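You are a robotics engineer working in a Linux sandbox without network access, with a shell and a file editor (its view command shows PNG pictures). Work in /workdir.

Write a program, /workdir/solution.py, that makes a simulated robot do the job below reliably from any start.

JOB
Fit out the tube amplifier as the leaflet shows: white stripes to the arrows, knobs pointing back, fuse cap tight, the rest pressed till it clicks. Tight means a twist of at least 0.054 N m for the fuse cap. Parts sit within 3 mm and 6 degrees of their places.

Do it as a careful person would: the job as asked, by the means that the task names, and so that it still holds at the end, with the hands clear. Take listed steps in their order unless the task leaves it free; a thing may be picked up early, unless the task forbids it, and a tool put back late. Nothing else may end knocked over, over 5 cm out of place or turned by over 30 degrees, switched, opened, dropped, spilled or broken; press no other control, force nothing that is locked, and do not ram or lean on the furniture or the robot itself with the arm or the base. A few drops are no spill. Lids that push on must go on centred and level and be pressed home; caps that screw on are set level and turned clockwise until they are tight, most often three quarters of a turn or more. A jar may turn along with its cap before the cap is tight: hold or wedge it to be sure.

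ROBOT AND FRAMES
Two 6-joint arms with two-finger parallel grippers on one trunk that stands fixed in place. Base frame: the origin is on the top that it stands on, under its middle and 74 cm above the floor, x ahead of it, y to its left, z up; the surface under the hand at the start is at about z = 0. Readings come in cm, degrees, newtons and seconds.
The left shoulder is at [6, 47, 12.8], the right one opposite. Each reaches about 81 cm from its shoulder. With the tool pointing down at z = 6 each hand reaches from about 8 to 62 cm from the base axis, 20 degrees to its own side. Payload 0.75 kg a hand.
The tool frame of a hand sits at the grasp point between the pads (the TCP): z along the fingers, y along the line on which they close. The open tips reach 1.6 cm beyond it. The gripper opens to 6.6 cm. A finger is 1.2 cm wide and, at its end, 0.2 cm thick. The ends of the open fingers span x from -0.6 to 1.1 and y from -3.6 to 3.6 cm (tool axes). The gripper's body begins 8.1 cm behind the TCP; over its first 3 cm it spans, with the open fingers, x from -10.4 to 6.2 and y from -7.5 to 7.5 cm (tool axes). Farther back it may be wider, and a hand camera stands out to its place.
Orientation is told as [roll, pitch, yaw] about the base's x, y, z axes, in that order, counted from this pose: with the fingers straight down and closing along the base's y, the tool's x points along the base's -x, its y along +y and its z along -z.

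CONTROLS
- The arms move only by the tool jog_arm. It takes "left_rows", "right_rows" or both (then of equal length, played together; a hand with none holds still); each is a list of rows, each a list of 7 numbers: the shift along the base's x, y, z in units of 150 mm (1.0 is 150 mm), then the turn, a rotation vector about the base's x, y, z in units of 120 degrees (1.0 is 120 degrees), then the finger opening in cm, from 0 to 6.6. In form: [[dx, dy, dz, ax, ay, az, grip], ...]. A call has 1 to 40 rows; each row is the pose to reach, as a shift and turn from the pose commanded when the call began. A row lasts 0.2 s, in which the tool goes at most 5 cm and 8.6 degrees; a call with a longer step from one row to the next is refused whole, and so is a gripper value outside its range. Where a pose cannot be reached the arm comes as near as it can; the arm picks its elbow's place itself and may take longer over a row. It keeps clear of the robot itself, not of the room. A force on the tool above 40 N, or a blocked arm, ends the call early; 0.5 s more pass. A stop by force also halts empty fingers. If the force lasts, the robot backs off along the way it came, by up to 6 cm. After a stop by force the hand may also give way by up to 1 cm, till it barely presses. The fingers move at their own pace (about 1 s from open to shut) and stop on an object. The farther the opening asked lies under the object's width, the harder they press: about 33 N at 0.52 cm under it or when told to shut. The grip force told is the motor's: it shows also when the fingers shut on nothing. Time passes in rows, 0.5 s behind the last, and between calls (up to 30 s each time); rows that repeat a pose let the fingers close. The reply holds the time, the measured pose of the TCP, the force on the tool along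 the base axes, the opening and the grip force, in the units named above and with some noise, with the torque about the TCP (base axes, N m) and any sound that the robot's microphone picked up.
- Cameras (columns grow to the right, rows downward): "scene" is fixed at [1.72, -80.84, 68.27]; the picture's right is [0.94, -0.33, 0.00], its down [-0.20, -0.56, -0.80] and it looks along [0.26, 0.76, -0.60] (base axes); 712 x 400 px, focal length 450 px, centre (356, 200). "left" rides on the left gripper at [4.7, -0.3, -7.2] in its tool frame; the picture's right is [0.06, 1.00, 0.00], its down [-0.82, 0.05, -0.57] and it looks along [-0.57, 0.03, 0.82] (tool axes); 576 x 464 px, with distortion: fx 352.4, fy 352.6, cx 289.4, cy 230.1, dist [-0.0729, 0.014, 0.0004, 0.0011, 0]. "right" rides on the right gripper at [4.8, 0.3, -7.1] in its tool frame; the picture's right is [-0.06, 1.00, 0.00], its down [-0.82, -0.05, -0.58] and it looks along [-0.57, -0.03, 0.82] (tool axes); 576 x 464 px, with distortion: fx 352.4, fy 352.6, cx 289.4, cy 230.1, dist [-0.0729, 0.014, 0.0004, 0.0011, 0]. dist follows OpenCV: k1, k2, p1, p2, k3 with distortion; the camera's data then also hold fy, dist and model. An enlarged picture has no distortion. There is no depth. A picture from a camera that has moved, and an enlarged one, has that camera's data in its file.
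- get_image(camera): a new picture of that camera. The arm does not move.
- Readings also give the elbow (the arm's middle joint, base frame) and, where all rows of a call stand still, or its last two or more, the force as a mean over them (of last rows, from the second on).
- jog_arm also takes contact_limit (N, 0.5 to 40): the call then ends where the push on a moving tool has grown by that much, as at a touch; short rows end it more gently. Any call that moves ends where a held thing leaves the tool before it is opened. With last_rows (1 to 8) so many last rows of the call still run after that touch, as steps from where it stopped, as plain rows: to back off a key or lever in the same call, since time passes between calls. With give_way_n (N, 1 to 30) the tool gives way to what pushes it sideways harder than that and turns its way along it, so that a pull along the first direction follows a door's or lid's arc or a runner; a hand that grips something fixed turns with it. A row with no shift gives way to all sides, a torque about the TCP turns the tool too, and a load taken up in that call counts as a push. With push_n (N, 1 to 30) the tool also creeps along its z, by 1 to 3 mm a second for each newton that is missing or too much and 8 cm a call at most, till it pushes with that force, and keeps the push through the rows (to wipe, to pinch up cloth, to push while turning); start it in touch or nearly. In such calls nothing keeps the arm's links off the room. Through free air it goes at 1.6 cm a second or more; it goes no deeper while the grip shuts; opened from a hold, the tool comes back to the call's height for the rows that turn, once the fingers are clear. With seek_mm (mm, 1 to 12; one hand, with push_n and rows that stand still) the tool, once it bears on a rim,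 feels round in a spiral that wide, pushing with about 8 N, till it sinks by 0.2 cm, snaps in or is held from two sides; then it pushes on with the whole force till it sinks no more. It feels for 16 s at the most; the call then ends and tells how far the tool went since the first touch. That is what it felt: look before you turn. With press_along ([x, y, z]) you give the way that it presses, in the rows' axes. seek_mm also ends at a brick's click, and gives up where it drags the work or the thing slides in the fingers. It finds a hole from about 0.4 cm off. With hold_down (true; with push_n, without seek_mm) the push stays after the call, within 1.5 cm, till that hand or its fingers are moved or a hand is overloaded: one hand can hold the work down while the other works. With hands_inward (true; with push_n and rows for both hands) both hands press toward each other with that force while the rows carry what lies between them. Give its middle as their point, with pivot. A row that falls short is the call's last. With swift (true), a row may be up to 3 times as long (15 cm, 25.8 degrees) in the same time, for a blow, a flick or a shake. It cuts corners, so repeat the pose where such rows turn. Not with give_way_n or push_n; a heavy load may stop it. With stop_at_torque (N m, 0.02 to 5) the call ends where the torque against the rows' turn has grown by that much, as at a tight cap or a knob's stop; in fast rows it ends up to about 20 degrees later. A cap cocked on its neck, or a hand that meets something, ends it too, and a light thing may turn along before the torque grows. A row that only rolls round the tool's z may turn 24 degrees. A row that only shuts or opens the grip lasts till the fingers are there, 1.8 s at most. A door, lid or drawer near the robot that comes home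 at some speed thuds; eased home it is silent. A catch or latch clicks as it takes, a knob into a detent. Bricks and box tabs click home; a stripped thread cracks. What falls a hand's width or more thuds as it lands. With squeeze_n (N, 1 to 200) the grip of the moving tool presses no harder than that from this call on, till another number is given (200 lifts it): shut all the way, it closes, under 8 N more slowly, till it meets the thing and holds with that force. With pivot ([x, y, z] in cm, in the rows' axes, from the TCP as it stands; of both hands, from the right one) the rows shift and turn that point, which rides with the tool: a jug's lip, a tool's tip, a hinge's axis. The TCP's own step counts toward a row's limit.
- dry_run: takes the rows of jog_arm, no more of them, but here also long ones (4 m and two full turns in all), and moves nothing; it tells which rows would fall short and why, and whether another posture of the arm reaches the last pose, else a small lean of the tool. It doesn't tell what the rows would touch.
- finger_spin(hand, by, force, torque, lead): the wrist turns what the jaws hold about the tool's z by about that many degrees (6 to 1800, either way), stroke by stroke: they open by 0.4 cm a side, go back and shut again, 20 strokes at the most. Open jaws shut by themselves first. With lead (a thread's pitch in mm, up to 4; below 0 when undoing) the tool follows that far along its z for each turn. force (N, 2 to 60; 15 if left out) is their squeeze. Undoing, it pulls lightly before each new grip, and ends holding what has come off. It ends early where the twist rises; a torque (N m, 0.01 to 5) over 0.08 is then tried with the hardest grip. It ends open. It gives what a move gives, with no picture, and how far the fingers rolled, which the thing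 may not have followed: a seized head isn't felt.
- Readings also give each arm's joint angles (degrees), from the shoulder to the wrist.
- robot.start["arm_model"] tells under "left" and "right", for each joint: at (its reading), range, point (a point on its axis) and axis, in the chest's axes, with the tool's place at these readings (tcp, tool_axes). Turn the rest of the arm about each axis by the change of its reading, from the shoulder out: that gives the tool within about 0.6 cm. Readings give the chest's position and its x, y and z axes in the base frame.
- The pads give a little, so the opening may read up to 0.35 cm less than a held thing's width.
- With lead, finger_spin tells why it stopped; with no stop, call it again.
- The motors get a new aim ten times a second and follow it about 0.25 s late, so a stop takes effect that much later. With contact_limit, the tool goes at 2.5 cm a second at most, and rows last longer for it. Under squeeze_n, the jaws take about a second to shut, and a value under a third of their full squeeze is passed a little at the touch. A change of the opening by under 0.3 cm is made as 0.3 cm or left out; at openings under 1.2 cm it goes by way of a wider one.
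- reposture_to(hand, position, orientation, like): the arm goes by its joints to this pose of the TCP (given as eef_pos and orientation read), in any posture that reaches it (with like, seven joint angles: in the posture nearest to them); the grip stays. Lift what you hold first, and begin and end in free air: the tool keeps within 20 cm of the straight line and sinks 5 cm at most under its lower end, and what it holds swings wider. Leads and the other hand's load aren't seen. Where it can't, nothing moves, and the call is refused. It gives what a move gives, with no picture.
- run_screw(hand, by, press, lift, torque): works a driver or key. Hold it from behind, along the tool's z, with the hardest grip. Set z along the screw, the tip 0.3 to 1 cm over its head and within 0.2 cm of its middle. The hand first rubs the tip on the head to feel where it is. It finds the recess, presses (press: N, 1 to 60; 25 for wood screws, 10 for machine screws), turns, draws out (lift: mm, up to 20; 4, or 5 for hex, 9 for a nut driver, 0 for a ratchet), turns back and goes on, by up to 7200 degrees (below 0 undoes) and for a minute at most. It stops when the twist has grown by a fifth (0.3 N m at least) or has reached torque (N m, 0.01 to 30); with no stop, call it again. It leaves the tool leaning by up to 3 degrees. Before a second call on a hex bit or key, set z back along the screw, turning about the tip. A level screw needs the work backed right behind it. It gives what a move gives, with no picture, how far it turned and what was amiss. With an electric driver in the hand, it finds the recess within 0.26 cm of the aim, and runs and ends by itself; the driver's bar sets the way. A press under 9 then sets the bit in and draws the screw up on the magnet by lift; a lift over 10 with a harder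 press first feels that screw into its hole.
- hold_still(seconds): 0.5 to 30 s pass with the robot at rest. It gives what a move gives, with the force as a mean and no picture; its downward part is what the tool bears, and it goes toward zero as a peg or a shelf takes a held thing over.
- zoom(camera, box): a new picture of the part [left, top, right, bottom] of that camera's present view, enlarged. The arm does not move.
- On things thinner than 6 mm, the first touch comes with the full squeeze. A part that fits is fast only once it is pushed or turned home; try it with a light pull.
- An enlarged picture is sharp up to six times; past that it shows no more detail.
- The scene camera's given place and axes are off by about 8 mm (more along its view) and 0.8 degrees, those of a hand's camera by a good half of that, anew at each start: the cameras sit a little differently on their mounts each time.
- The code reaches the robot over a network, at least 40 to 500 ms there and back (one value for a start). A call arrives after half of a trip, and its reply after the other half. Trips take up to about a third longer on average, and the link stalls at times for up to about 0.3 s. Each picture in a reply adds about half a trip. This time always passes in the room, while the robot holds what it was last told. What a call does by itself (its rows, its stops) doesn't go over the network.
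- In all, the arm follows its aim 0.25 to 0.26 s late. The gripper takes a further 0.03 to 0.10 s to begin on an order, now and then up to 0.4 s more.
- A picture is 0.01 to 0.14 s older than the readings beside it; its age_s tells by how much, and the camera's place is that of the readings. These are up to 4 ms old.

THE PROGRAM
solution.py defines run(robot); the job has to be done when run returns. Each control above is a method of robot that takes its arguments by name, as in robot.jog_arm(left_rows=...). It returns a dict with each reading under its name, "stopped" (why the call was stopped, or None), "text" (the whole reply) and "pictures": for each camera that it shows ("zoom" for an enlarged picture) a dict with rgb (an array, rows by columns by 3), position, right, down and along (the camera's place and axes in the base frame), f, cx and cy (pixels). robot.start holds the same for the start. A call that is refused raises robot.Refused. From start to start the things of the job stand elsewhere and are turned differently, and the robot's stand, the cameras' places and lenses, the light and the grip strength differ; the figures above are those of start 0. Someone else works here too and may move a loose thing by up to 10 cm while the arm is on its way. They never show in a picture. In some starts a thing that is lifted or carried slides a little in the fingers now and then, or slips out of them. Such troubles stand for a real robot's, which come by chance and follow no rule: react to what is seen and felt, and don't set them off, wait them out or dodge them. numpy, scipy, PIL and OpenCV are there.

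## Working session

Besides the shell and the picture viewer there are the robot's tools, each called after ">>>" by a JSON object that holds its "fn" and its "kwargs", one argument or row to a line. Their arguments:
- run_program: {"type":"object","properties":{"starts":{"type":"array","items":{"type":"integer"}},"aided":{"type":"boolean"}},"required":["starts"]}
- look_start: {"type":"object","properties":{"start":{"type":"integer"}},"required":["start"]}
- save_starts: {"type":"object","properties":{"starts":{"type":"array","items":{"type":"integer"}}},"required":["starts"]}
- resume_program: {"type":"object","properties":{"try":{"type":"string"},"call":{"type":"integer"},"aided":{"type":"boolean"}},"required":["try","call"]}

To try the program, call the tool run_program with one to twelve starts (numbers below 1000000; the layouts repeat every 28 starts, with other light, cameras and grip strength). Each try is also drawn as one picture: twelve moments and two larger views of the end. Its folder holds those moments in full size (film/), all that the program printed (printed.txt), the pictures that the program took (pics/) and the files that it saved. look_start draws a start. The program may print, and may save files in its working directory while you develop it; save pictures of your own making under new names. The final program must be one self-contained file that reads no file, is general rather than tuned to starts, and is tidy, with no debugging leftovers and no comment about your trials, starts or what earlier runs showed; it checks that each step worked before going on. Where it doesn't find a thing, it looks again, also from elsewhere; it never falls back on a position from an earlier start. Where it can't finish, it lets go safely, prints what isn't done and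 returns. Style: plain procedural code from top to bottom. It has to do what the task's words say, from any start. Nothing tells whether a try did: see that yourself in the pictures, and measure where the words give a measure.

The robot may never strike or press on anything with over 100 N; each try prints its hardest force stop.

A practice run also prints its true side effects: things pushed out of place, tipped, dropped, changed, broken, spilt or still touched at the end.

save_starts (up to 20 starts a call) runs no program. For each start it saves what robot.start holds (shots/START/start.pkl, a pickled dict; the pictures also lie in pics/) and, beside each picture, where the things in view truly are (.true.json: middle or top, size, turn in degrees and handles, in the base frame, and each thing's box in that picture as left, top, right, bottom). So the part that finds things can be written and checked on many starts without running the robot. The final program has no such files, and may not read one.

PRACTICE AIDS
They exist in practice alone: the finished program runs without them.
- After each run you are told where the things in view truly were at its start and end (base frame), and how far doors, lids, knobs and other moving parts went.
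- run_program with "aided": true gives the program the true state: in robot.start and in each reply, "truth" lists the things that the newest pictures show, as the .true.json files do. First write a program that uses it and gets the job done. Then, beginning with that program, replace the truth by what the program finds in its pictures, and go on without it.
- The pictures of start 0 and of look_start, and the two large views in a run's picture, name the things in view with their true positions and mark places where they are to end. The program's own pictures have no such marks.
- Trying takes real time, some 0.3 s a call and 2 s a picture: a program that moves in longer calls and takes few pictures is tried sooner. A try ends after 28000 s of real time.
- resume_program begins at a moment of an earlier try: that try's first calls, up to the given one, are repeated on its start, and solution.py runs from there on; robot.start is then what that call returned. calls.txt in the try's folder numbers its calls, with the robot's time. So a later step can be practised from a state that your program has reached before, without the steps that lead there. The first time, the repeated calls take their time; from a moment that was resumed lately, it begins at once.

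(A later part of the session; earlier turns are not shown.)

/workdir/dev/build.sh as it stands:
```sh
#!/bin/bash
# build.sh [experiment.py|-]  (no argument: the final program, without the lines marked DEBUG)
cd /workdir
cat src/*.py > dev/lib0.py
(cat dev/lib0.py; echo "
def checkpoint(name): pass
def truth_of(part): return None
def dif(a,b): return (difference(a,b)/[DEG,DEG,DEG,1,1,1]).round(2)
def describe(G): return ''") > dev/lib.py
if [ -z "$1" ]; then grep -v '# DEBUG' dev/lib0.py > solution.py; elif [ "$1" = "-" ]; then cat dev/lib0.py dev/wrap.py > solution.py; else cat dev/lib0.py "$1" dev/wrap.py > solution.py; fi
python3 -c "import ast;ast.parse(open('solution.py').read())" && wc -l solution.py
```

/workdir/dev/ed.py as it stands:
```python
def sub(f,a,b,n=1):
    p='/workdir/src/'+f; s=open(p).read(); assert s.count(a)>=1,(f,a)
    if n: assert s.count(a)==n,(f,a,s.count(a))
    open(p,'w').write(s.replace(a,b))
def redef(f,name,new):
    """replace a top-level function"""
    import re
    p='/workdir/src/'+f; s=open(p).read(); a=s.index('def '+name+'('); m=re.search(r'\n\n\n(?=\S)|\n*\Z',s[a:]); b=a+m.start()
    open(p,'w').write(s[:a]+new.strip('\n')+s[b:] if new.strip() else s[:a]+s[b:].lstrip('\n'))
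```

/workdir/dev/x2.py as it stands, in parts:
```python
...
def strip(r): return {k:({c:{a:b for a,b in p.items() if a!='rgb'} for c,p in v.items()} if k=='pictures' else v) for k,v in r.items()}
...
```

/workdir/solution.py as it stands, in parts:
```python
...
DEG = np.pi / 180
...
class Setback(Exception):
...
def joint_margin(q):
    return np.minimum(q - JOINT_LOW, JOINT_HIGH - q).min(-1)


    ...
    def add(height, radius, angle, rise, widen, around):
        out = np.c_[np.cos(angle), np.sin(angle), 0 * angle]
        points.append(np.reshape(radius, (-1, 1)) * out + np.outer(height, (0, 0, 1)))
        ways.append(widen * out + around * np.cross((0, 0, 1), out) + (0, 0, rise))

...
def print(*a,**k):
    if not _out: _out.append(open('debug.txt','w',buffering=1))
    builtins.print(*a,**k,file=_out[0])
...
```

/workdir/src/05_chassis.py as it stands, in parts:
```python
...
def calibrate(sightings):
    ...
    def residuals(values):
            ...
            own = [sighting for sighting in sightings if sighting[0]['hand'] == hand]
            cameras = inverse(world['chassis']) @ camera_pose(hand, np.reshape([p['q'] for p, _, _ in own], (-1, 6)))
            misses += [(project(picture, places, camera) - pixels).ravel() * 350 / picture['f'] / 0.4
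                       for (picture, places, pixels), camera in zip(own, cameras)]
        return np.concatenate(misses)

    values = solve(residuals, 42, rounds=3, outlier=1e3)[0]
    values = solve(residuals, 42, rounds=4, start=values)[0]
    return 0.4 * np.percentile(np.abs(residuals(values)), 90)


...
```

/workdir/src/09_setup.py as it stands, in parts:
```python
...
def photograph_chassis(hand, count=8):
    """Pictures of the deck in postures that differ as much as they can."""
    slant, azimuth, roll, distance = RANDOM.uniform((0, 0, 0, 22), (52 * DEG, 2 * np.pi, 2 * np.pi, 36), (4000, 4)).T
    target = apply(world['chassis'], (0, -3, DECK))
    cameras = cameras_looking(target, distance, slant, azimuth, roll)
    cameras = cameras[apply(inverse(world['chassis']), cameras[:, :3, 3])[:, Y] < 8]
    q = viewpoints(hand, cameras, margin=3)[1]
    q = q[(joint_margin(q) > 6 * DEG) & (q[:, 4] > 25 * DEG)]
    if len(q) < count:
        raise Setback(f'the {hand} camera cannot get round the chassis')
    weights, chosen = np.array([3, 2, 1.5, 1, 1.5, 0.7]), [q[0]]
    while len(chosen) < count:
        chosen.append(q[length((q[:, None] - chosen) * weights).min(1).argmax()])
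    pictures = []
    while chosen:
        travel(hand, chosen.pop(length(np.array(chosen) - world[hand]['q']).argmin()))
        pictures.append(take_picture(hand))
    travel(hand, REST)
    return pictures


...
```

```bash
cd /workdir && sed -n 1,59p src/01_geometry.py && cat src/02_space.py src/08_fitting.py
```

```text
"""Fit out the tube amplifier with two arms and their hand cameras.

The arms are first calibrated on the lettering of the chassis and the table is surveyed. Each part is
then found, picked up, passed to the other hand where reach or grasp ask for it, measured in the
fingers, pressed or screwed home and checked. Lengths are in cm, angles in radians, poses 4x4 matrices.
"""
import itertools

import cv2
import numpy as np
from scipy.sparse.csgraph import dijkstra
from scipy.spatial.transform import Rotation

DEG = np.pi / 180
X, Y, Z = 0, 1, 2
HANDS = ('left', 'right')
OTHER = {'left': 'right', 'right': 'left'}
RANDOM = np.random.default_rng(1)
cv2.setNumThreads(1)

world = {}  # all that is known about the robot and the table; filled in by begin()


class Setback(Exception):
    """A step did not work out; the message tells what was seen or felt."""


# ---------------------------------------------------------------- poses

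def turn(axis, angle):
    """Rotation about a coordinate axis; an array of angles gives an array of poses."""
    angle = np.asarray(angle, float)
    pose = np.zeros(angle.shape + (4, 4)) + np.eye(4)
    i, j = (axis + 1) % 3, (axis + 2) % 3
    pose[..., i, i] = pose[..., j, j] = np.cos(angle)
    pose[..., j, i] = np.sin(angle)
    pose[..., i, j] = -np.sin(angle)
    return pose


def shift(x, y, z):
    offset = np.stack(np.broadcast_arrays(x, y, z), -1)
    pose = np.zeros(offset.shape[:-1] + (4, 4)) + np.eye(4)
    pose[..., :3, 3] = offset
    return pose


def frame(rotation, origin):
    pose = np.zeros(np.shape(rotation)[:-2] + (4, 4)) + np.eye(4)
    pose[..., :3, :3] = rotation
    pose[..., :3, 3] = origin
    return pose


def inverse(pose):
    back = np.swapaxes(pose[..., :3, :3], -1, -2)
    return frame(back, -(back @ pose[..., :3, 3:])[..., 0])


# ---------------------------------------------------------------- room to move

OPEN = 6.6
FINGER_TIP = 1.6
RAIL_BALLS = [(side * (1.4 - 0.11 * abs(y)) - 0.15, y, -8.7, 1.5) for side in (-1, 1) for y in np.linspace(-6.3, 6.3, 7)]
BODY_BALLS = np.array(RAIL_BALLS + [(x, y, -8.05, 0.8) for x in (-1.25, 0.95) for y in (-6.85, 6.85)] + [
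    (5, 0, -8.4, 1.3), (3, 0, -9.2, 1.3), (-8.8, -0.8, -11.3, 2.9), (-8.8, 0.8, -11.3, 2.9), (-5, 0, -12.5, 2),
    (0, 0, -12.5, 3.3), (0, 0, -16.5, 3)], float)
UPPER_BALLS = np.array([(0, 0, z, 4) for z in (5, 11, 17, 23, 29)], float)
FORE_BALLS = np.array([(0, 0, z, radius) for z, radius in ((30, 4.2), (26, 4), (22, 3.7), (17, 3.7), (12, 4), (6, 5), (0, 5.5))])
ARM_BALL_COUNT = len(FORE_BALLS) + len(UPPER_BALLS)
TABLE_LEFT = 59  # a wall may stand right behind this edge


def finger_balls(opening, dense=False):
    """Both fingers as balls (x, y, z, radius) in the tool frame."""
    height = np.array([0.15, 0.55, 1.1, 1.8, 2.7, 3.9, 5.3, 6.8, 8.4])
    radius = np.array([0.15, 0.22, 0.32, 0.45, 0.6, 0.78, 0.95, 0.95, 0.9])
    if dense:
        height, radius = (np.interp(np.arange(0, 8.1, 0.25), np.arange(9), values) for values in (height, radius))
    across = np.minimum(0.65 + 0.3 * height, 2.75) - radius
    rails = np.linspace(-1, 1, 5 if dense else 3)
    return np.vstack([np.c_[0.1 + rail * across, side * (opening / 2 + 0.08 * height + radius), FINGER_TIP - height, radius]
                      [:4 if rail == 0 and not dense else None] for side in (-1, 1) for rail in rails])


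def gripper_balls(opening):
    return np.vstack([finger_balls(opening), BODY_BALLS])


def carry(pose, balls):
    """Balls carried by one pose or by each of an array of poses."""
    centres = apply(pose, balls[:, :3])
    return np.concatenate([centres, np.broadcast_to(balls[:, 3:], centres.shape[:-1] + (1,))], -1)


def arm_balls(hand, q=None, opening=None, load=None):
    """An arm as balls in the base frame: its load, its gripper, its forearm and its upper arm."""
    upper, fore, tool = true_links(hand, world[hand]['q'] if q is None else q)
    front = gripper_balls(world[hand]['width'] if opening is None else opening)
    front = front if load is None else np.vstack([load, front])
    return np.concatenate([carry(tool, front), carry(fore, FORE_BALLS), carry(upper, UPPER_BALLS)], -2)


def box(pose, half):
    return {'pose': pose, 'into': inverse(pose), 'half': np.array(half, float), 'round': False}


def cylinder(pose, radius, low, high):
    return dict(box(pose @ shift(0, 0, (low + high) / 2), (radius, radius, (high - low) / 2)), round=True)


def distance_to(solid, points):
    """Signed distance of points from a box or cylinder."""
    local = np.abs(points @ solid['into'][:3, :3].T + solid['into'][:3, 3])
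    if solid['round']:
        local[..., X] = np.hypot(local[..., X], local[..., Y])
        local[..., Y] = -1e3
    local -= solid['half']
    x, y, z = local[..., X], local[..., Y], local[..., Z]
    outside = np.sqrt(np.maximum(x, 0) ** 2 + np.maximum(y, 0) ** 2 + np.maximum(z, 0) ** 2)
    return outside + np.minimum(np.maximum(np.maximum(x, y), z), 0)


def gap_to_solids(balls, solids, enough=4.0):
    """Least distance of each set of balls from the solids; more than `enough` is not told apart."""
    gap = np.full(balls.shape[:-1], enough)
    centres, radius = balls[..., :3].reshape(-1, 3), balls[..., 3].ravel()
    lowest = centres[:, Z] - radius - enough
    for solid in solids:
        extent = np.abs(solid['pose'][:3, :3]) @ solid['half']
        near = np.flatnonzero(lowest < solid['pose'][Z, 3] + extent[Z])
        for axis in (X, Y):
            near = near[np.abs(centres[near, axis] - solid['pose'][axis, 3]) < extent[axis] + radius[near] + enough]
        gap.flat[near] = np.minimum(gap.flat[near], distance_to(solid, centres[near]) - radius[near])
    return gap.min(-1)


def gap_at(points, solids):
    return gap_to_solids(np.concatenate([points, 0 * points[..., :1]], -1)[..., None, :], solids)


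def gap_between(a, b):
    """Least distance between sets of balls; leading dimensions broadcast."""
    a, b = a.astype(np.float32), b.astype(np.float32)
    square = (np.square(a[..., :3]).sum(-1)[..., None] + np.square(b[..., :3]).sum(-1)[..., None, :]
              - 2 * a[..., :3] @ np.swapaxes(b[..., :3], -1, -2))
    return (np.sqrt(np.maximum(square, 0)) - a[..., 3, None] - b[..., None, :, 3]).min((-1, -2))


def gap_between_arms(a, b):
    """Least distance between two arms, less the extra berth that the robot gives its forearms."""
    a, b = a.copy(), b.copy()
    a[..., -ARM_BALL_COUNT:, 3] += world['berth']
    b[..., -ARM_BALL_COUNT:, 3] += world['berth']
    return gap_between(a, b)


def robot_stand():
    """The arms' pedestals and the post between them."""
    solids = [cylinder(np.eye(4), 5.2, 0, 5.5), cylinder(np.eye(4), 4.2, 0, 13), cylinder(shift(-12, 0, 0), 9, 54, 76),
              cylinder(shift(0.5, 0, 11) @ turn(Y, -21 * DEG), 3.5, 0, 55)]
    for x, y, _ in SHOULDER.values():
        solids += [cylinder(shift(x, y, 0), 11, 0, 1), cylinder(shift(x, y, 0), 6.5, 0, 17), box(shift(x - 12, y, 2.5), (9, 6, 2.5))]
    return solids


def surroundings(without=()):
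    """Everything on the table as boxes and cylinders, leaving out the given parts."""
    solids = robot_stand() + world['fixtures'] + (chassis_solids(world['chassis']) if world['calibrated'] else [])
    for part in world['parts']:
        if part['holder'] is None and not any(part is other for other in without):
            solids += part_solids(part['kind'], part['pose'])
    return solids


def load_of(hand):
    """The held part as balls in the tool frame, if there is one."""
    for part in world['parts']:
        if part['holder'] == hand:
            return carry(part['in_tool'], part_balls(part['kind']))
    return None


def clearance(hand, q, solids, opening=None, load=None, other=True):
    """Least distance of an arm from the solids, the table, itself and the other arm, for each row of q."""
    opening = world[hand]['width'] if opening is None else opening
    gaps, barred = [], cylinder(shift(*SHOULDER[hand][:2], 0), 11.9, -5, 10.3)  # the robot keeps its hand out of this
    for some in np.array_split(q.reshape(-1, 6), q.size // 1200 + 1):
        balls = arm_balls(hand, some, opening, load)
        front, _, behind = np.split(balls, [-2 - ARM_BALL_COUNT, 2 - ARM_BALL_COUNT], axis=1)  # the wrist lies between
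        walls = np.minimum(np.minimum(world['back'] - balls[..., X], TABLE_LEFT - balls[..., Y]), balls[..., Z]) - balls[..., 3]
        found = [walls.min(-1), gap_to_solids(balls[:, :-len(UPPER_BALLS)], solids), gap_between(front, behind) - 1,
                 gap_to_solids(carry(links(hand, some)[2], gripper_balls(opening)), [barred])]
        if other:
            found.append(gap_between_arms(balls, arm_balls(OTHER[hand], load=load_of(OTHER[hand]))))
        gaps.append(np.min(found, 0))
    return np.concatenate(gaps).reshape(q.shape[:-1])


# ---------------------------------------------------------------- measuring parts by their edges

EDGE_STEP = 0.02  # cm between the samples across an edge
BORES = {'shield': ((0.35, 0.75, 1.1), 1), 'cap': ((0.92, 0.5, 0.1), -1)}  # three radii, the first two astride its rim; its end


def contour(kind, eye):
    """Points on the edges that a part shows to an eye, and the edges' directions, all in the part's frame."""
    corners, points, ways = OUTLINES[kind], [], []
    heights, radii = outline(kind)
    normals = unit(np.c_[np.diff(heights), -np.diff(radii)])
    aside, bearing, step = length(eye[:2]), heading(eye), 0.07 * size_of(kind)

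    def add(height, radius, angle, rise, widen, around):
        out = np.c_[np.cos(angle), np.sin(angle), 0 * angle]
        points.append(np.reshape(radius, (-1, 1)) * out + np.outer(height, (0, 0, 1)))
        ways.append(widen * out + around * np.cross((0, 0, 1), out) + (0, 0, rise))

    limits = (normals[:, 0] * radii[:-1] + normals[:, 1] * (heights[:-1] - eye[Z])) / aside
    for i in np.flatnonzero(heights[:-1] >= 0):
        (outward, upward), span = normals[i], np.hypot(heights[i + 1] - heights[i], radii[i + 1] - radii[i])
        if abs(limits[i]) < outward and span > 0.3:
            count = int(span / step) + 1
            share, side = grid((np.arange(count) + 0.5) / count, (-1, 1))
            add(heights[i] + share * span * outward, radii[i] - share * span * upward,
                bearing + side * np.arccos(limits[i] / outward), outward, -upward, 0)
        if i > 0 and heights[i - 1] >= 0:
            angle = np.linspace(0, 2 * np.pi, int(2 * np.pi * radii[i] / step) + 1)[1:]
            before, after = (normals[i - 1:i + 1, :1] * np.cos(angle) > limits[i - 1:i + 1, None])
            sharp = normals[i - 1] @ normals[i] < 0.5 or corners[i - 1][2] != corners[i][2]
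            angle = angle[(before != after) | (before & sharp)]
            add(np.full(len(angle), heights[i]), radii[i], bearing + angle, 0, 0, 1)
    points, ways = np.vstack(points), np.vstack(ways)
    rays = points[:, None] + unit(eye - points)[:, None] * np.arange(0.2, 2 * size_of(kind), 0.2)[:, None]
    buried = (length(rays[..., :2]) < radius_at(kind, rays[..., Z]) - 0.04) & (rays[..., Z] > 0) & (rays[..., Z] < heights[-1] - 0.02)
    return points[~buried.any(1)], ways[~buried.any(1)]


def in_sight(picture, points, solids=()):
    """Which of the points the picture shows, with neither the robot's fingers nor a solid in front of them."""
    eye = picture['pose'][:3, 3]
    sight, far = unit(points - eye), length(points - eye)
    seen = inside(picture, project(picture, points), 4)
    for hand, (q, width) in picture['stance'].items():
        balls = carry(tool_pose(hand, q), finger_balls(width, dense=True)) if hand == picture['hand'] else np.vstack(
            [carry(tool_pose(hand, q), finger_balls(width, dense=True)), arm_balls(hand, q, width)])
        along = sight @ (balls[:, :3] - eye).T
        aside = np.sqrt(np.maximum(np.square(balls[:, :3] - eye).sum(1) - along ** 2, 0))
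        seen &= ~((aside < balls[:, 3] + 0.12) & (along > 0) & (along < far[:, None] + 0.5 * balls[:, 3])).any(1)
    rays = points[:, None] - sight[:, None] * np.arange(0.5, 16, 0.7)[:, None]
    return seen & (gap_at(rays, solids).min(1) > 0.05)


def edge_profiles(kind, pose, picture, reach, solids):
    """Across each edge point: how much it looks like an edge at each offset, and how offsets follow the pose."""
    points, ways = contour(kind, apply(inverse(pose), picture['pose'][:3, 3]))
    points, ways = apply(pose, points), ways @ pose[:3, :3].T
    seen = in_sight(picture, points, solids)
    points, ways = points[seen], ways[seen]
    sight = unit(points - picture['pose'][:3, 3])
    across = unit(np.cross(ways, sight))
    offsets, sideways = np.arange(-reach, reach + 1) * EDGE_STEP, np.linspace(-0.08, 0.08, 5)
    places = points[:, None, None] + offsets[:, None, None] * across[:, None, None] + sideways[:, None] * np.cross(sight, across)[:, None, None]
    profiles = sample(colours(picture) / np.float32([0.4, 0.5, 1]), project(picture, places)).mean(2)
    slope = length(np.gradient(cv2.GaussianBlur(profiles, (7, 1), 1.2), axis=1)) / EDGE_STEP if len(points) else profiles[..., 0]
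    slope = np.maximum(slope - 0.3 * cv2.blur(slope, (15, 1)), 0) if len(points) else slope
    return slope / (slope + 0.6), np.c_[np.cross(points - apply(pose, middle_of(kind)), across), across] / EDGE_STEP


def fit_edges(kind, pose, pictures, freedom, solids=()):
    """The pose that lays a part's edges best on those in the pictures, and how well they lie (0 to 1).

    Each row of `freedom` is one standard deviation of a way in which the pose may be off: a rotation
    vector about the part's middle and a shift, in base axes.
    """
    values, centre = np.zeros(len(freedom)), shift(*apply(pose, middle_of(kind)))

    def moved(values):
        return centre @ nudge(values @ freedom) @ inverse(centre) @ pose

    for spreads, reach in (((1, 0.6, 0.35, 0.2), 50), ((0.25, 0.15, 0.09, 0.05, 0.03), 20)):
        found = [edge_profiles(kind, moved(values), picture, reach, solids) for picture in pictures]
        strength, follow_pose = np.vstack([f[0] for f in found]), np.vstack([f[1] for f in found]) @ freedom.T
        if len(strength) < 12:
            return pose, 0.0
        best, lines = np.zeros((1, len(values))), np.arange(len(strength))
        for spread in spreads:
            steps = best[np.arange(1500) % len(best)] + RANDOM.normal(0, spread, (1500, len(values))) * RANDOM.uniform(0, 1, (1500, 1)) ** 0.5
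            smooth = cv2.GaussianBlur(strength, (31, 1), 0.5 + 2.5 * spread)
            scores = smooth[lines, np.clip(steps @ follow_pose.T + reach + 0.5, 0, 2 * reach).astype(int)].mean(1)
            best = steps[np.argsort(0.003 * np.square(values + steps).sum(1) - scores)[:20]]
        values = values + best[:5].mean(0)
    return moved(values), scores.max()


def free_on_top(doubt):
    """How the pose of a part that rests on a top may be off."""
    return np.diag([1 * DEG, 1 * DEG, doubt * 12 * DEG, doubt, doubt, 0.04])


def free_in_fingers(tool, doubt):
    """How the pose of a held part may be off: mostly by a slide or a swing between the pads."""
    return np.diag([1.5 * DEG, doubt * 20 * DEG, 1.5 * DEG, doubt, min(doubt, 0.12), doubt]) @ np.kron(np.eye(2), tool[:3, :3].T)


def find_mark(kind, pose, pictures, solids, most_aslant=75 * DEG):
    """The angle about the part's axis at which the pictures show its white mark, or None."""
    (low, inner), (high, outer), width = MARKS[kind]
    angles, share, across = np.arange(360) * DEG, np.linspace(0, 1, 7), np.array([-0.85, -0.3, 0, 0.3, 0.85]) * width
    line = np.stack(np.broadcast_arrays((inner + share * (outer - inner))[:, None], across, (low + share * (high - low))[:, None]), -1)
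    total, weights, squarest = np.zeros((3, 360))
    for picture in pictures:
        frames = fit_edges(kind, pose, [picture], np.diag([0.5 * DEG] * 3 + [0.05] * 3), solids)[0] @ turn(Z, angles)
        points = apply(frames, line.reshape(-1, 3)).reshape(360, 7, 5, 3)
        normals = frames[:, :3, :3] @ unit(np.array([high - low, 0, inner - outer]) * (1 if high > low else -1))
        light = sample(colours(picture)[..., 2], project(picture, points))
        contrast = np.median(light[..., 1:4].min(-1) - light[..., ::4].max(-1), 1)
        facing = (normals * unit(picture['pose'][:3, 3] - points[:, 3, 2])).sum(1)
        facing *= in_sight(picture, points[:, 3, 2], solids)
        weight = np.clip(facing - 0.25, 0, 0.4)
        total, weights, squarest = total + weight * contrast, weights + weight, np.maximum(squarest, facing)
    contrast = total / (weights + 0.05)
    if contrast.max() < 0.25 or squarest[contrast.argmax()] < np.cos(most_aslant):
        return None
    near = (contrast > 0.5 * contrast.max()) & (np.abs(wrap(angles - angles[contrast.argmax()])) < 12 * DEG)
    angle = np.angle((contrast * np.exp(1j * angles))[near].sum())
    return angle + (pointer_slant(pose @ turn(Z, angle), pictures) if kind == 'knob' else 0)


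def pointer_slant(pose, pictures):
    """How much further a knob is turned than a pose has it, told by the way in which its white bar runs."""
    along, across = np.linspace(0.3, 0.95, 14), np.linspace(-0.3, 0.3, 61)
    points = apply(pose, np.stack(np.broadcast_arrays(along[:, None], across, MARKS['knob'][0][0]), -1))
    slants, trust = [0.0], [20.0]
    for picture in pictures:
        light = sample(colours(picture)[..., 2], project(picture, points))
        dark, bright = np.percentile(light, (25, 88))
        white = np.clip(3 * (light - dark) / max(bright - dark, 0.1) - 1, 0, 1)
        middles = white @ across / (white.sum(1) + 1e-9)
        line = np.polyfit(along, middles, 1)
        if white.mean(1).min() > 0.25:
            facing = unit(picture['pose'][:3, 3] - pose[:3, 3]) @ pose[:3, Z]
            slants.append(line[0])
            trust.append(facing / (np.abs(middles - np.polyval(line, along)).max() + 0.003))
    return np.average(slants, weights=np.square(trust))


def copper_stem(pose, pictures):
    """How plainly the pictures show the copper stem in the lower third of a preamp tube."""
    plain = []
    for picture in pictures:
        across = unit(np.cross(pose[:3, Z], picture['pose'][:3, 3] - pose[:3, 3]))
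        points = apply(pose, np.outer(np.linspace(0.3, 1, 8), (0, 0, 1))) + np.linspace(-0.2, 0.2, 21)[:, None, None] * across
        redness = sample(colours(picture)[..., 0], project(picture, points)).mean(1)
        plain.append(redness.max() - np.median(redness))
    return np.mean(plain)


def right_end_up(kind, pose, pictures):
    """Above 0 where the pictures show a part's bore at the end at which the pose has it, below 0 where at the other."""
    (radii, bored_end), angles, vote = BORES[kind], np.arange(0, 360, 15) * DEG, 0
    for picture, (height, way) in itertools.product(pictures, ((0, -1), (outline(kind)[0][-2], 1))):
        facing = way * pose[:3, Z] @ unit(picture['pose'][:3, 3] - apply(pose, (0, 0, height)))
        rings = apply(pose, [[(r * np.cos(a), r * np.sin(a), height) for a in angles] for r in radii])
        if facing > 0.3 and in_sight(picture, rings[1], standing_solids()).mean() > 0.8:
            shades = sample(colours(picture) / np.float32([0.4, 0.5, 1]), project(picture, rings))
            at_rim, beyond = length(np.median(np.diff(shades, axis=0), 1))
            vote += way * bored_end * np.clip(at_rim - beyond - 0.12, -0.12, 0.12)
    return vote


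def fit_either_way(kind, pose, pictures, freedom, solids):
    """Like fit_edges, but a part whose ends look alike is also tried the other way round."""
    if kind != 'preamp' and kind not in BORES:
        return fit_edges(kind, pose, pictures, freedom, solids)
    fits = [fit_edges(kind, guess, pictures, freedom, solids) for guess in (pose, turned_over(kind, pose))]
    signs = [right_end_up(kind, pose, pictures) if kind in BORES else copper_stem(pose, pictures) for pose, _ in fits]
    return fits[np.argmax([0.5 * fit + sign for (_, fit), sign in zip(fits, signs)] + np.array([0.02, 0]))]
```

```bash
cd /workdir/dev && python3 - <<'E'
from ed import *
sub('09_setup.py',"q = q[(joint_margin(q) > 6 * DEG) & (q[:, 4] > 25 * DEG)]","q = q[(joint_margin(q) > 6 * DEG) & (q[:, 4] > 25 * DEG) & (q[:, 1] > -42 * DEG)]  # leaning back, the shoulder has slack")
sub('05_chassis.py',"np.percentile(np.abs(residuals(values)), 90)","np.percentile(np.abs(residuals(values)), 80)")
E
cd .. && dev/build.sh && cat > dev/lint.py <<'E'
import ast,re,sys,builtins
src=open('/workdir/solution.py').read(); t=ast.parse(src)
loads={n.id for n in ast.walk(t) if isinstance(n,ast.Name) and isinstance(n.ctx,ast.Load)}
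top=set()
for n in t.body:
    if isinstance(n,(ast.FunctionDef,ast.ClassDef)): top.add(n.name)
    elif isinstance(n,ast.Assign): top|={x.id for x in ast.walk(n.targets[0]) if isinstance(x,ast.Name)}
    elif isinstance(n,(ast.Import,ast.ImportFrom)): top|={(a.asname or a.name) for a in n.names}
print('unused top',top-loads)
for f in [n for n in t.body if isinstance(n,ast.FunctionDef)]:
    st={n.id for n in ast.walk(f) if isinstance(n,ast.Name) and isinstance(n.ctx,ast.Store)}|{a.arg for a in ast.walk(f) if isinstance(a,ast.arg)}|{n.name for n in ast.walk(f) if isinstance(n,(ast.FunctionDef,ast.ExceptHandler)) and n is not f}
    ld={n.id for n in ast.walk(f) if isinstance(n,ast.Name) and isinstance(n.ctx,ast.Load)}
    if st-ld-{'_',None}: print(f.name,'unused',st-ld-{'_',None})
    if ld-st-top-set(dir(builtins)): print(f.name,'UNDEFINED',ld-st-top-set(dir(builtins)))
    if st&top: print(f.name,'shadows',st&top)
    # defaults never overridden
    names=[a.arg for a in f.args.args]; opt=names[len(names)-len(f.args.defaults):]
    calls=[c for c in ast.walk(t) if isinstance(c,ast.Call) and isinstance(c.func,ast.Name) and c.func.id==f.name]
    for o in opt:
        used=[len(c.args)>names.index(o) or any(k.arg==o for k in c.keywords) or any(isinstance(a,ast.Starred) for a in c.args) for c in calls]
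        if not any(used): print(f.name,'option never given:',o)
        elif all(used) and not any(isinstance(a,ast.Starred) for c in calls for a in c.args): print(f.name,'default never used:',o)
keys=set(re.findall(r"world\['(\w+)'\]",src)); print(keys)
L=src.split('\n'); print('long lines >130:',sum(len(l)>130 for l in L),'>120:',sum(len(l)>120 for l in L),'max',max(map(len,L)),'prints',[l.strip()[:60] for l in L if 'print(' in l])
print('no docstring',sum(ast.get_docstring(f) is None for f in t.body if isinstance(f,ast.FunctionDef)),'of',sum(isinstance(f,ast.FunctionDef) for f in t.body))
E
python3 dev/lint.py; grep -n '#' solution.py | grep -v -- '-------' | cut -c1-170 | sed 's/.*#/#/' 
```

```text
2504 solution.py
unused top set()
joints_for shadows {'rest'}
gap_to_solids option never given: enough
go_towards option never given: stride
find_way option never given: margin
viewpoints option never given: other
robot_mask option never given: grow
match_marks shadows {'pattern'}
read_marks option never given: searches
part_balls unused {'radii'}
colours option never given: blur
solid_mask option never given: grow
find_resting shadows {'rest'}
in_sight default never used: solids
fit_edges default never used: solids
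photograph_chassis option never given: count
ease_to option never given: stride
pull_off unused {'seat'}
free_stroke shadows {'run'}
finish unused {'setbacks'}
{'marks', 'grasps', 'calibrated', 'back', 'lost', 'parts', 'in_vain', 'robot', 'berth', 'fixtures', 'chassis', 'passes', 'clicked', 'tried', 'block', 'leaflet', 'misses'}
long lines >130: 13 >120: 59 max 144 prints ["print(f'calibrated on {len(sightings)} pictures to {misfit:.", "print(f'{name}: {setback}')", "print('Not done: ' + ', '.join(kind for kind, _, _ in left_t"]
no docstring 44 of 206
# all that is known about the robot and the table; filled in by begin()
# the friction band of unloaded joints
# N m per radian
# a wall may stand right behind this edge
# the robot keeps its hand out of this
# the wrist lies between
# rows that the joints need to creep to their aim
# a part that has snapped in pops when it comes out again
# Its frame lies on the table under its middle, x along it and y towards the back, where the transformers are.
# pixels per cm in the drawing of the deck
# A part's frame lies in its seat, z up along its axis and x towards its white mark. Its outline runs
# from the bottom to the top as (height, radius, material of the stretch that begins there).
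# the white mark's middle line from (height, radius) to (height, radius), and its width
# how high over its seat a part can first touch
# it stands with its back to the wall
# A colour is told as log(red / green), log(green / blue) and log(brightness), each less that of the wood.
# a part that stands on the block has its pins in a hole
# cm between the samples across an edge
# three radii, the first two astride its rim; its end
# the left camera's aims
# leaning back, the shoulder has slack
# the plainest first
# where a part's mark is; checked means seen in the fingers that hold it now
# A grasp is the tool's pose in the part's frame. Those of a kind form a grid: the height at which the
# pads meet the part, the tool's tilt away from coming down the axis, and its turn about the axis.
# how much wider than a part the fingers open
# from how far the fingers go straight up to a part
# how high over its first touch a part is measured
# degrees from the vertical at which a hand may fit a part
# where the fingers bear on a part, in the tool frame
# the costs to go where any grasp will do
# the fingers may reach lower than the part does
# how high over its seat a part can be let go without toppling
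# how high over its seat a part meets a narrower mouth than the first
# of the fuse holder, over the cap's seat
# the TCP is this high over the cap's foot while it is turned
# N m: twice what the job asks, on top of the wrist's own friction
# it cannot be below its seat: the fingers have slid down it
# to catch the thread
# a stretched arm is clumsy
```

```bash
cd /workdir && awk 'length>124 && !/# DEBUG/ {print FILENAME": "$0}' src/*.py | sed 's/^src\///' 
```

```text
02_space.py: FORE_BALLS = np.array([(0, 0, z, radius) for z, radius in ((30, 4.2), (26, 4), (22, 3.7), (17, 3.7), (12, 4), (6, 5), (0, 5.5))])
02_space.py:         solids += [cylinder(shift(x, y, 0), 11, 0, 1), cylinder(shift(x, y, 0), 6.5, 0, 17), box(shift(x - 12, y, 2.5), (9, 6, 2.5))]
02_space.py:         walls = np.minimum(np.minimum(world['back'] - balls[..., X], TABLE_LEFT - balls[..., Y]), balls[..., Z]) - balls[..., 3]
06_parts.py:     'jewel': [(0, 0, 'wine'), (0, 0.72, None), (0, 0.95, 'chrome'), (1.1, 0.95, None), (1.1, 0.8, 'red'), (1.55, 0.67, 'red'),
06_parts.py:         span, material = np.hypot(high - low, outer - inner), {'chrome': 'silver' if lying else None}.get(material, material)
07_finding.py:             pixels = np.clip(project(view, places, np.eye(4, dtype=np.float32)) + 0.5, 0, np.array(view['open'].shape[::-1]) - 1)
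07_finding.py:         poses = shift(centre[X] + x, centre[Y] + y, 0) @ turn(Z, spin * 0.2 / step * 0.5) @ shift(-centre[X], -centre[Y], 0) @ poses
07_finding.py:     patches = [(apply(sheet, (0, y, z)), -sheet[:3, X], 1, 'paper') for y, z in zip(*grid(np.linspace(-20, 20, 15), (0.6, 2, 5)))]
07_finding.py:     return best_pose(dict(pattern(patches, 0), reach=200, least_seen=0.3), placed(spots, np.arange(-15, 16, 3) * DEG), views, step=1.0)
07_finding.py:         tops = tops[standing_out(tops + apply(rest, middle_of(kind)), views, {patch[3] for patch in patches} - {None}) > 0.05]
08_fitting.py: BORES = {'shield': ((0.35, 0.75, 1.1), 1), 'cap': ((0.92, 0.5, 0.1), -1)}  # three radii, the first two astride its rim; its end
08_fitting.py:     buried = (length(rays[..., :2]) < radius_at(kind, rays[..., Z]) - 0.04) & (rays[..., Z] > 0) & (rays[..., Z] < heights[-1] - 0.02)
08_fitting.py:     places = points[:, None, None] + offsets[:, None, None] * across[:, None, None] + sideways[:, None] * np.cross(sight, across)[:, None, None]
08_fitting.py:     slope = length(np.gradient(cv2.GaussianBlur(profiles, (7, 1), 1.2), axis=1)) / EDGE_STEP if len(points) else profiles[..., 0]
08_fitting.py:             steps = best[np.arange(1500) % len(best)] + RANDOM.normal(0, spread, (1500, len(values))) * RANDOM.uniform(0, 1, (1500, 1)) ** 0.5
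08_fitting.py:     return np.diag([1.5 * DEG, doubt * 20 * DEG, 1.5 * DEG, doubt, min(doubt, 0.12), doubt]) @ np.kron(np.eye(2), tool[:3, :3].T)
08_fitting.py:     line = np.stack(np.broadcast_arrays((inner + share * (outer - inner))[:, None], across, (low + share * (high - low))[:, None]), -1)
08_fitting.py:         points = apply(pose, np.outer(np.linspace(0.3, 1, 8), (0, 0, 1))) + np.linspace(-0.2, 0.2, 21)[:, None, None] * across
09_setup.py:     slant, azimuth, roll, nearer = grid(np.arange(0, 41, 10) * DEG, np.arange(0, 360, 45) * DEG, np.arange(0, 360, 20) * DEG, (0, 7))
09_setup.py:     q = q[(joint_margin(q) > 6 * DEG) & (q[:, 4] > 25 * DEG) & (q[:, 1] > -42 * DEG)]  # leaning back, the shoulder has slack
09_setup.py:         return np.concatenate([project(picture, apply(moved(step), places)) - pixels for picture, places, pixels in sightings]).ravel()
10_looking.py:     views = [weigh_colours(picture, robot_stand() + chassis_solids(world['chassis']) + fitted_solids()) for picture in pictures]
10_looking.py:     world.update(leaflet=leaflet, block=block, back=leaflet[X, 3] + LEAFLET_DEPTH, parts=[p for p in world['parts'] if p['job']])
10_looking.py:         places = [pose[:3, 3] for pose in last if all(length((pose[:3, 3] - place)[:2]) > 5 for place in world['in_vain'][kind])]
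10_looking.py:     return np.stack(np.broadcast_arrays(np.sin(slant) * np.cos(azimuth), np.sin(slant) * np.sin(azimuth), np.cos(slant)), -1)
10_looking.py:     q, ok = joints_for(hand, cameras_looking(target, distance[eye], slant[eye], azimuth[eye], roll) @ inverse(world[hand]['mount']))
10_looking.py:     wished = direction(slant, np.array([-35, 35]) * DEG) @ pose[:3, :3].T if kind in MARKS else ring_of_directions(slant, pose)
11_planning.py:         cost[some] = reach_costs(hand, tools[some], openings[some], solids, [2 * back[some], BACK_OFF * back[some], 4 * up], least_gap)
12_handling.py:         costs = pick_costs(hand, pose @ grasps, widths + SPARE, solids) + np.minimum(to_go[hand], misfit + SET_DOWN_COST[kind])
13_seating.py:     """Grip the cap and turn it clockwise step by step, giving way sideways; gives the turns made and whether it got stiff."""
13_seating.py:         path = joints_for(hand, shift(*0.03 * push) @ tool_pose(hand) @ turn(Z, np.array([1, 2, 3, 3, 3]) / 3 * 16 * DEG))[0]
13_seating.py:     hand = max(HANDS, key=lambda hand: np.minimum(strokes[hand][:, 2] - 25 * DEG, 35 * DEG).sum())  # a stretched arm is clumsy
14_job.py:     if kind == 'knob' and all(measure_standing(part) and angle_between(part['pose'][:3, X], seat[:3, X]) > 5.5 * DEG for _ in range(2)):
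14_job.py:         moves = shift(0, 0, np.array([7, 4, 2])) @ tool_pose(hand) if holding else tool_pose(hand) @ shift(0, 0, np.array([-4, -2]))
```

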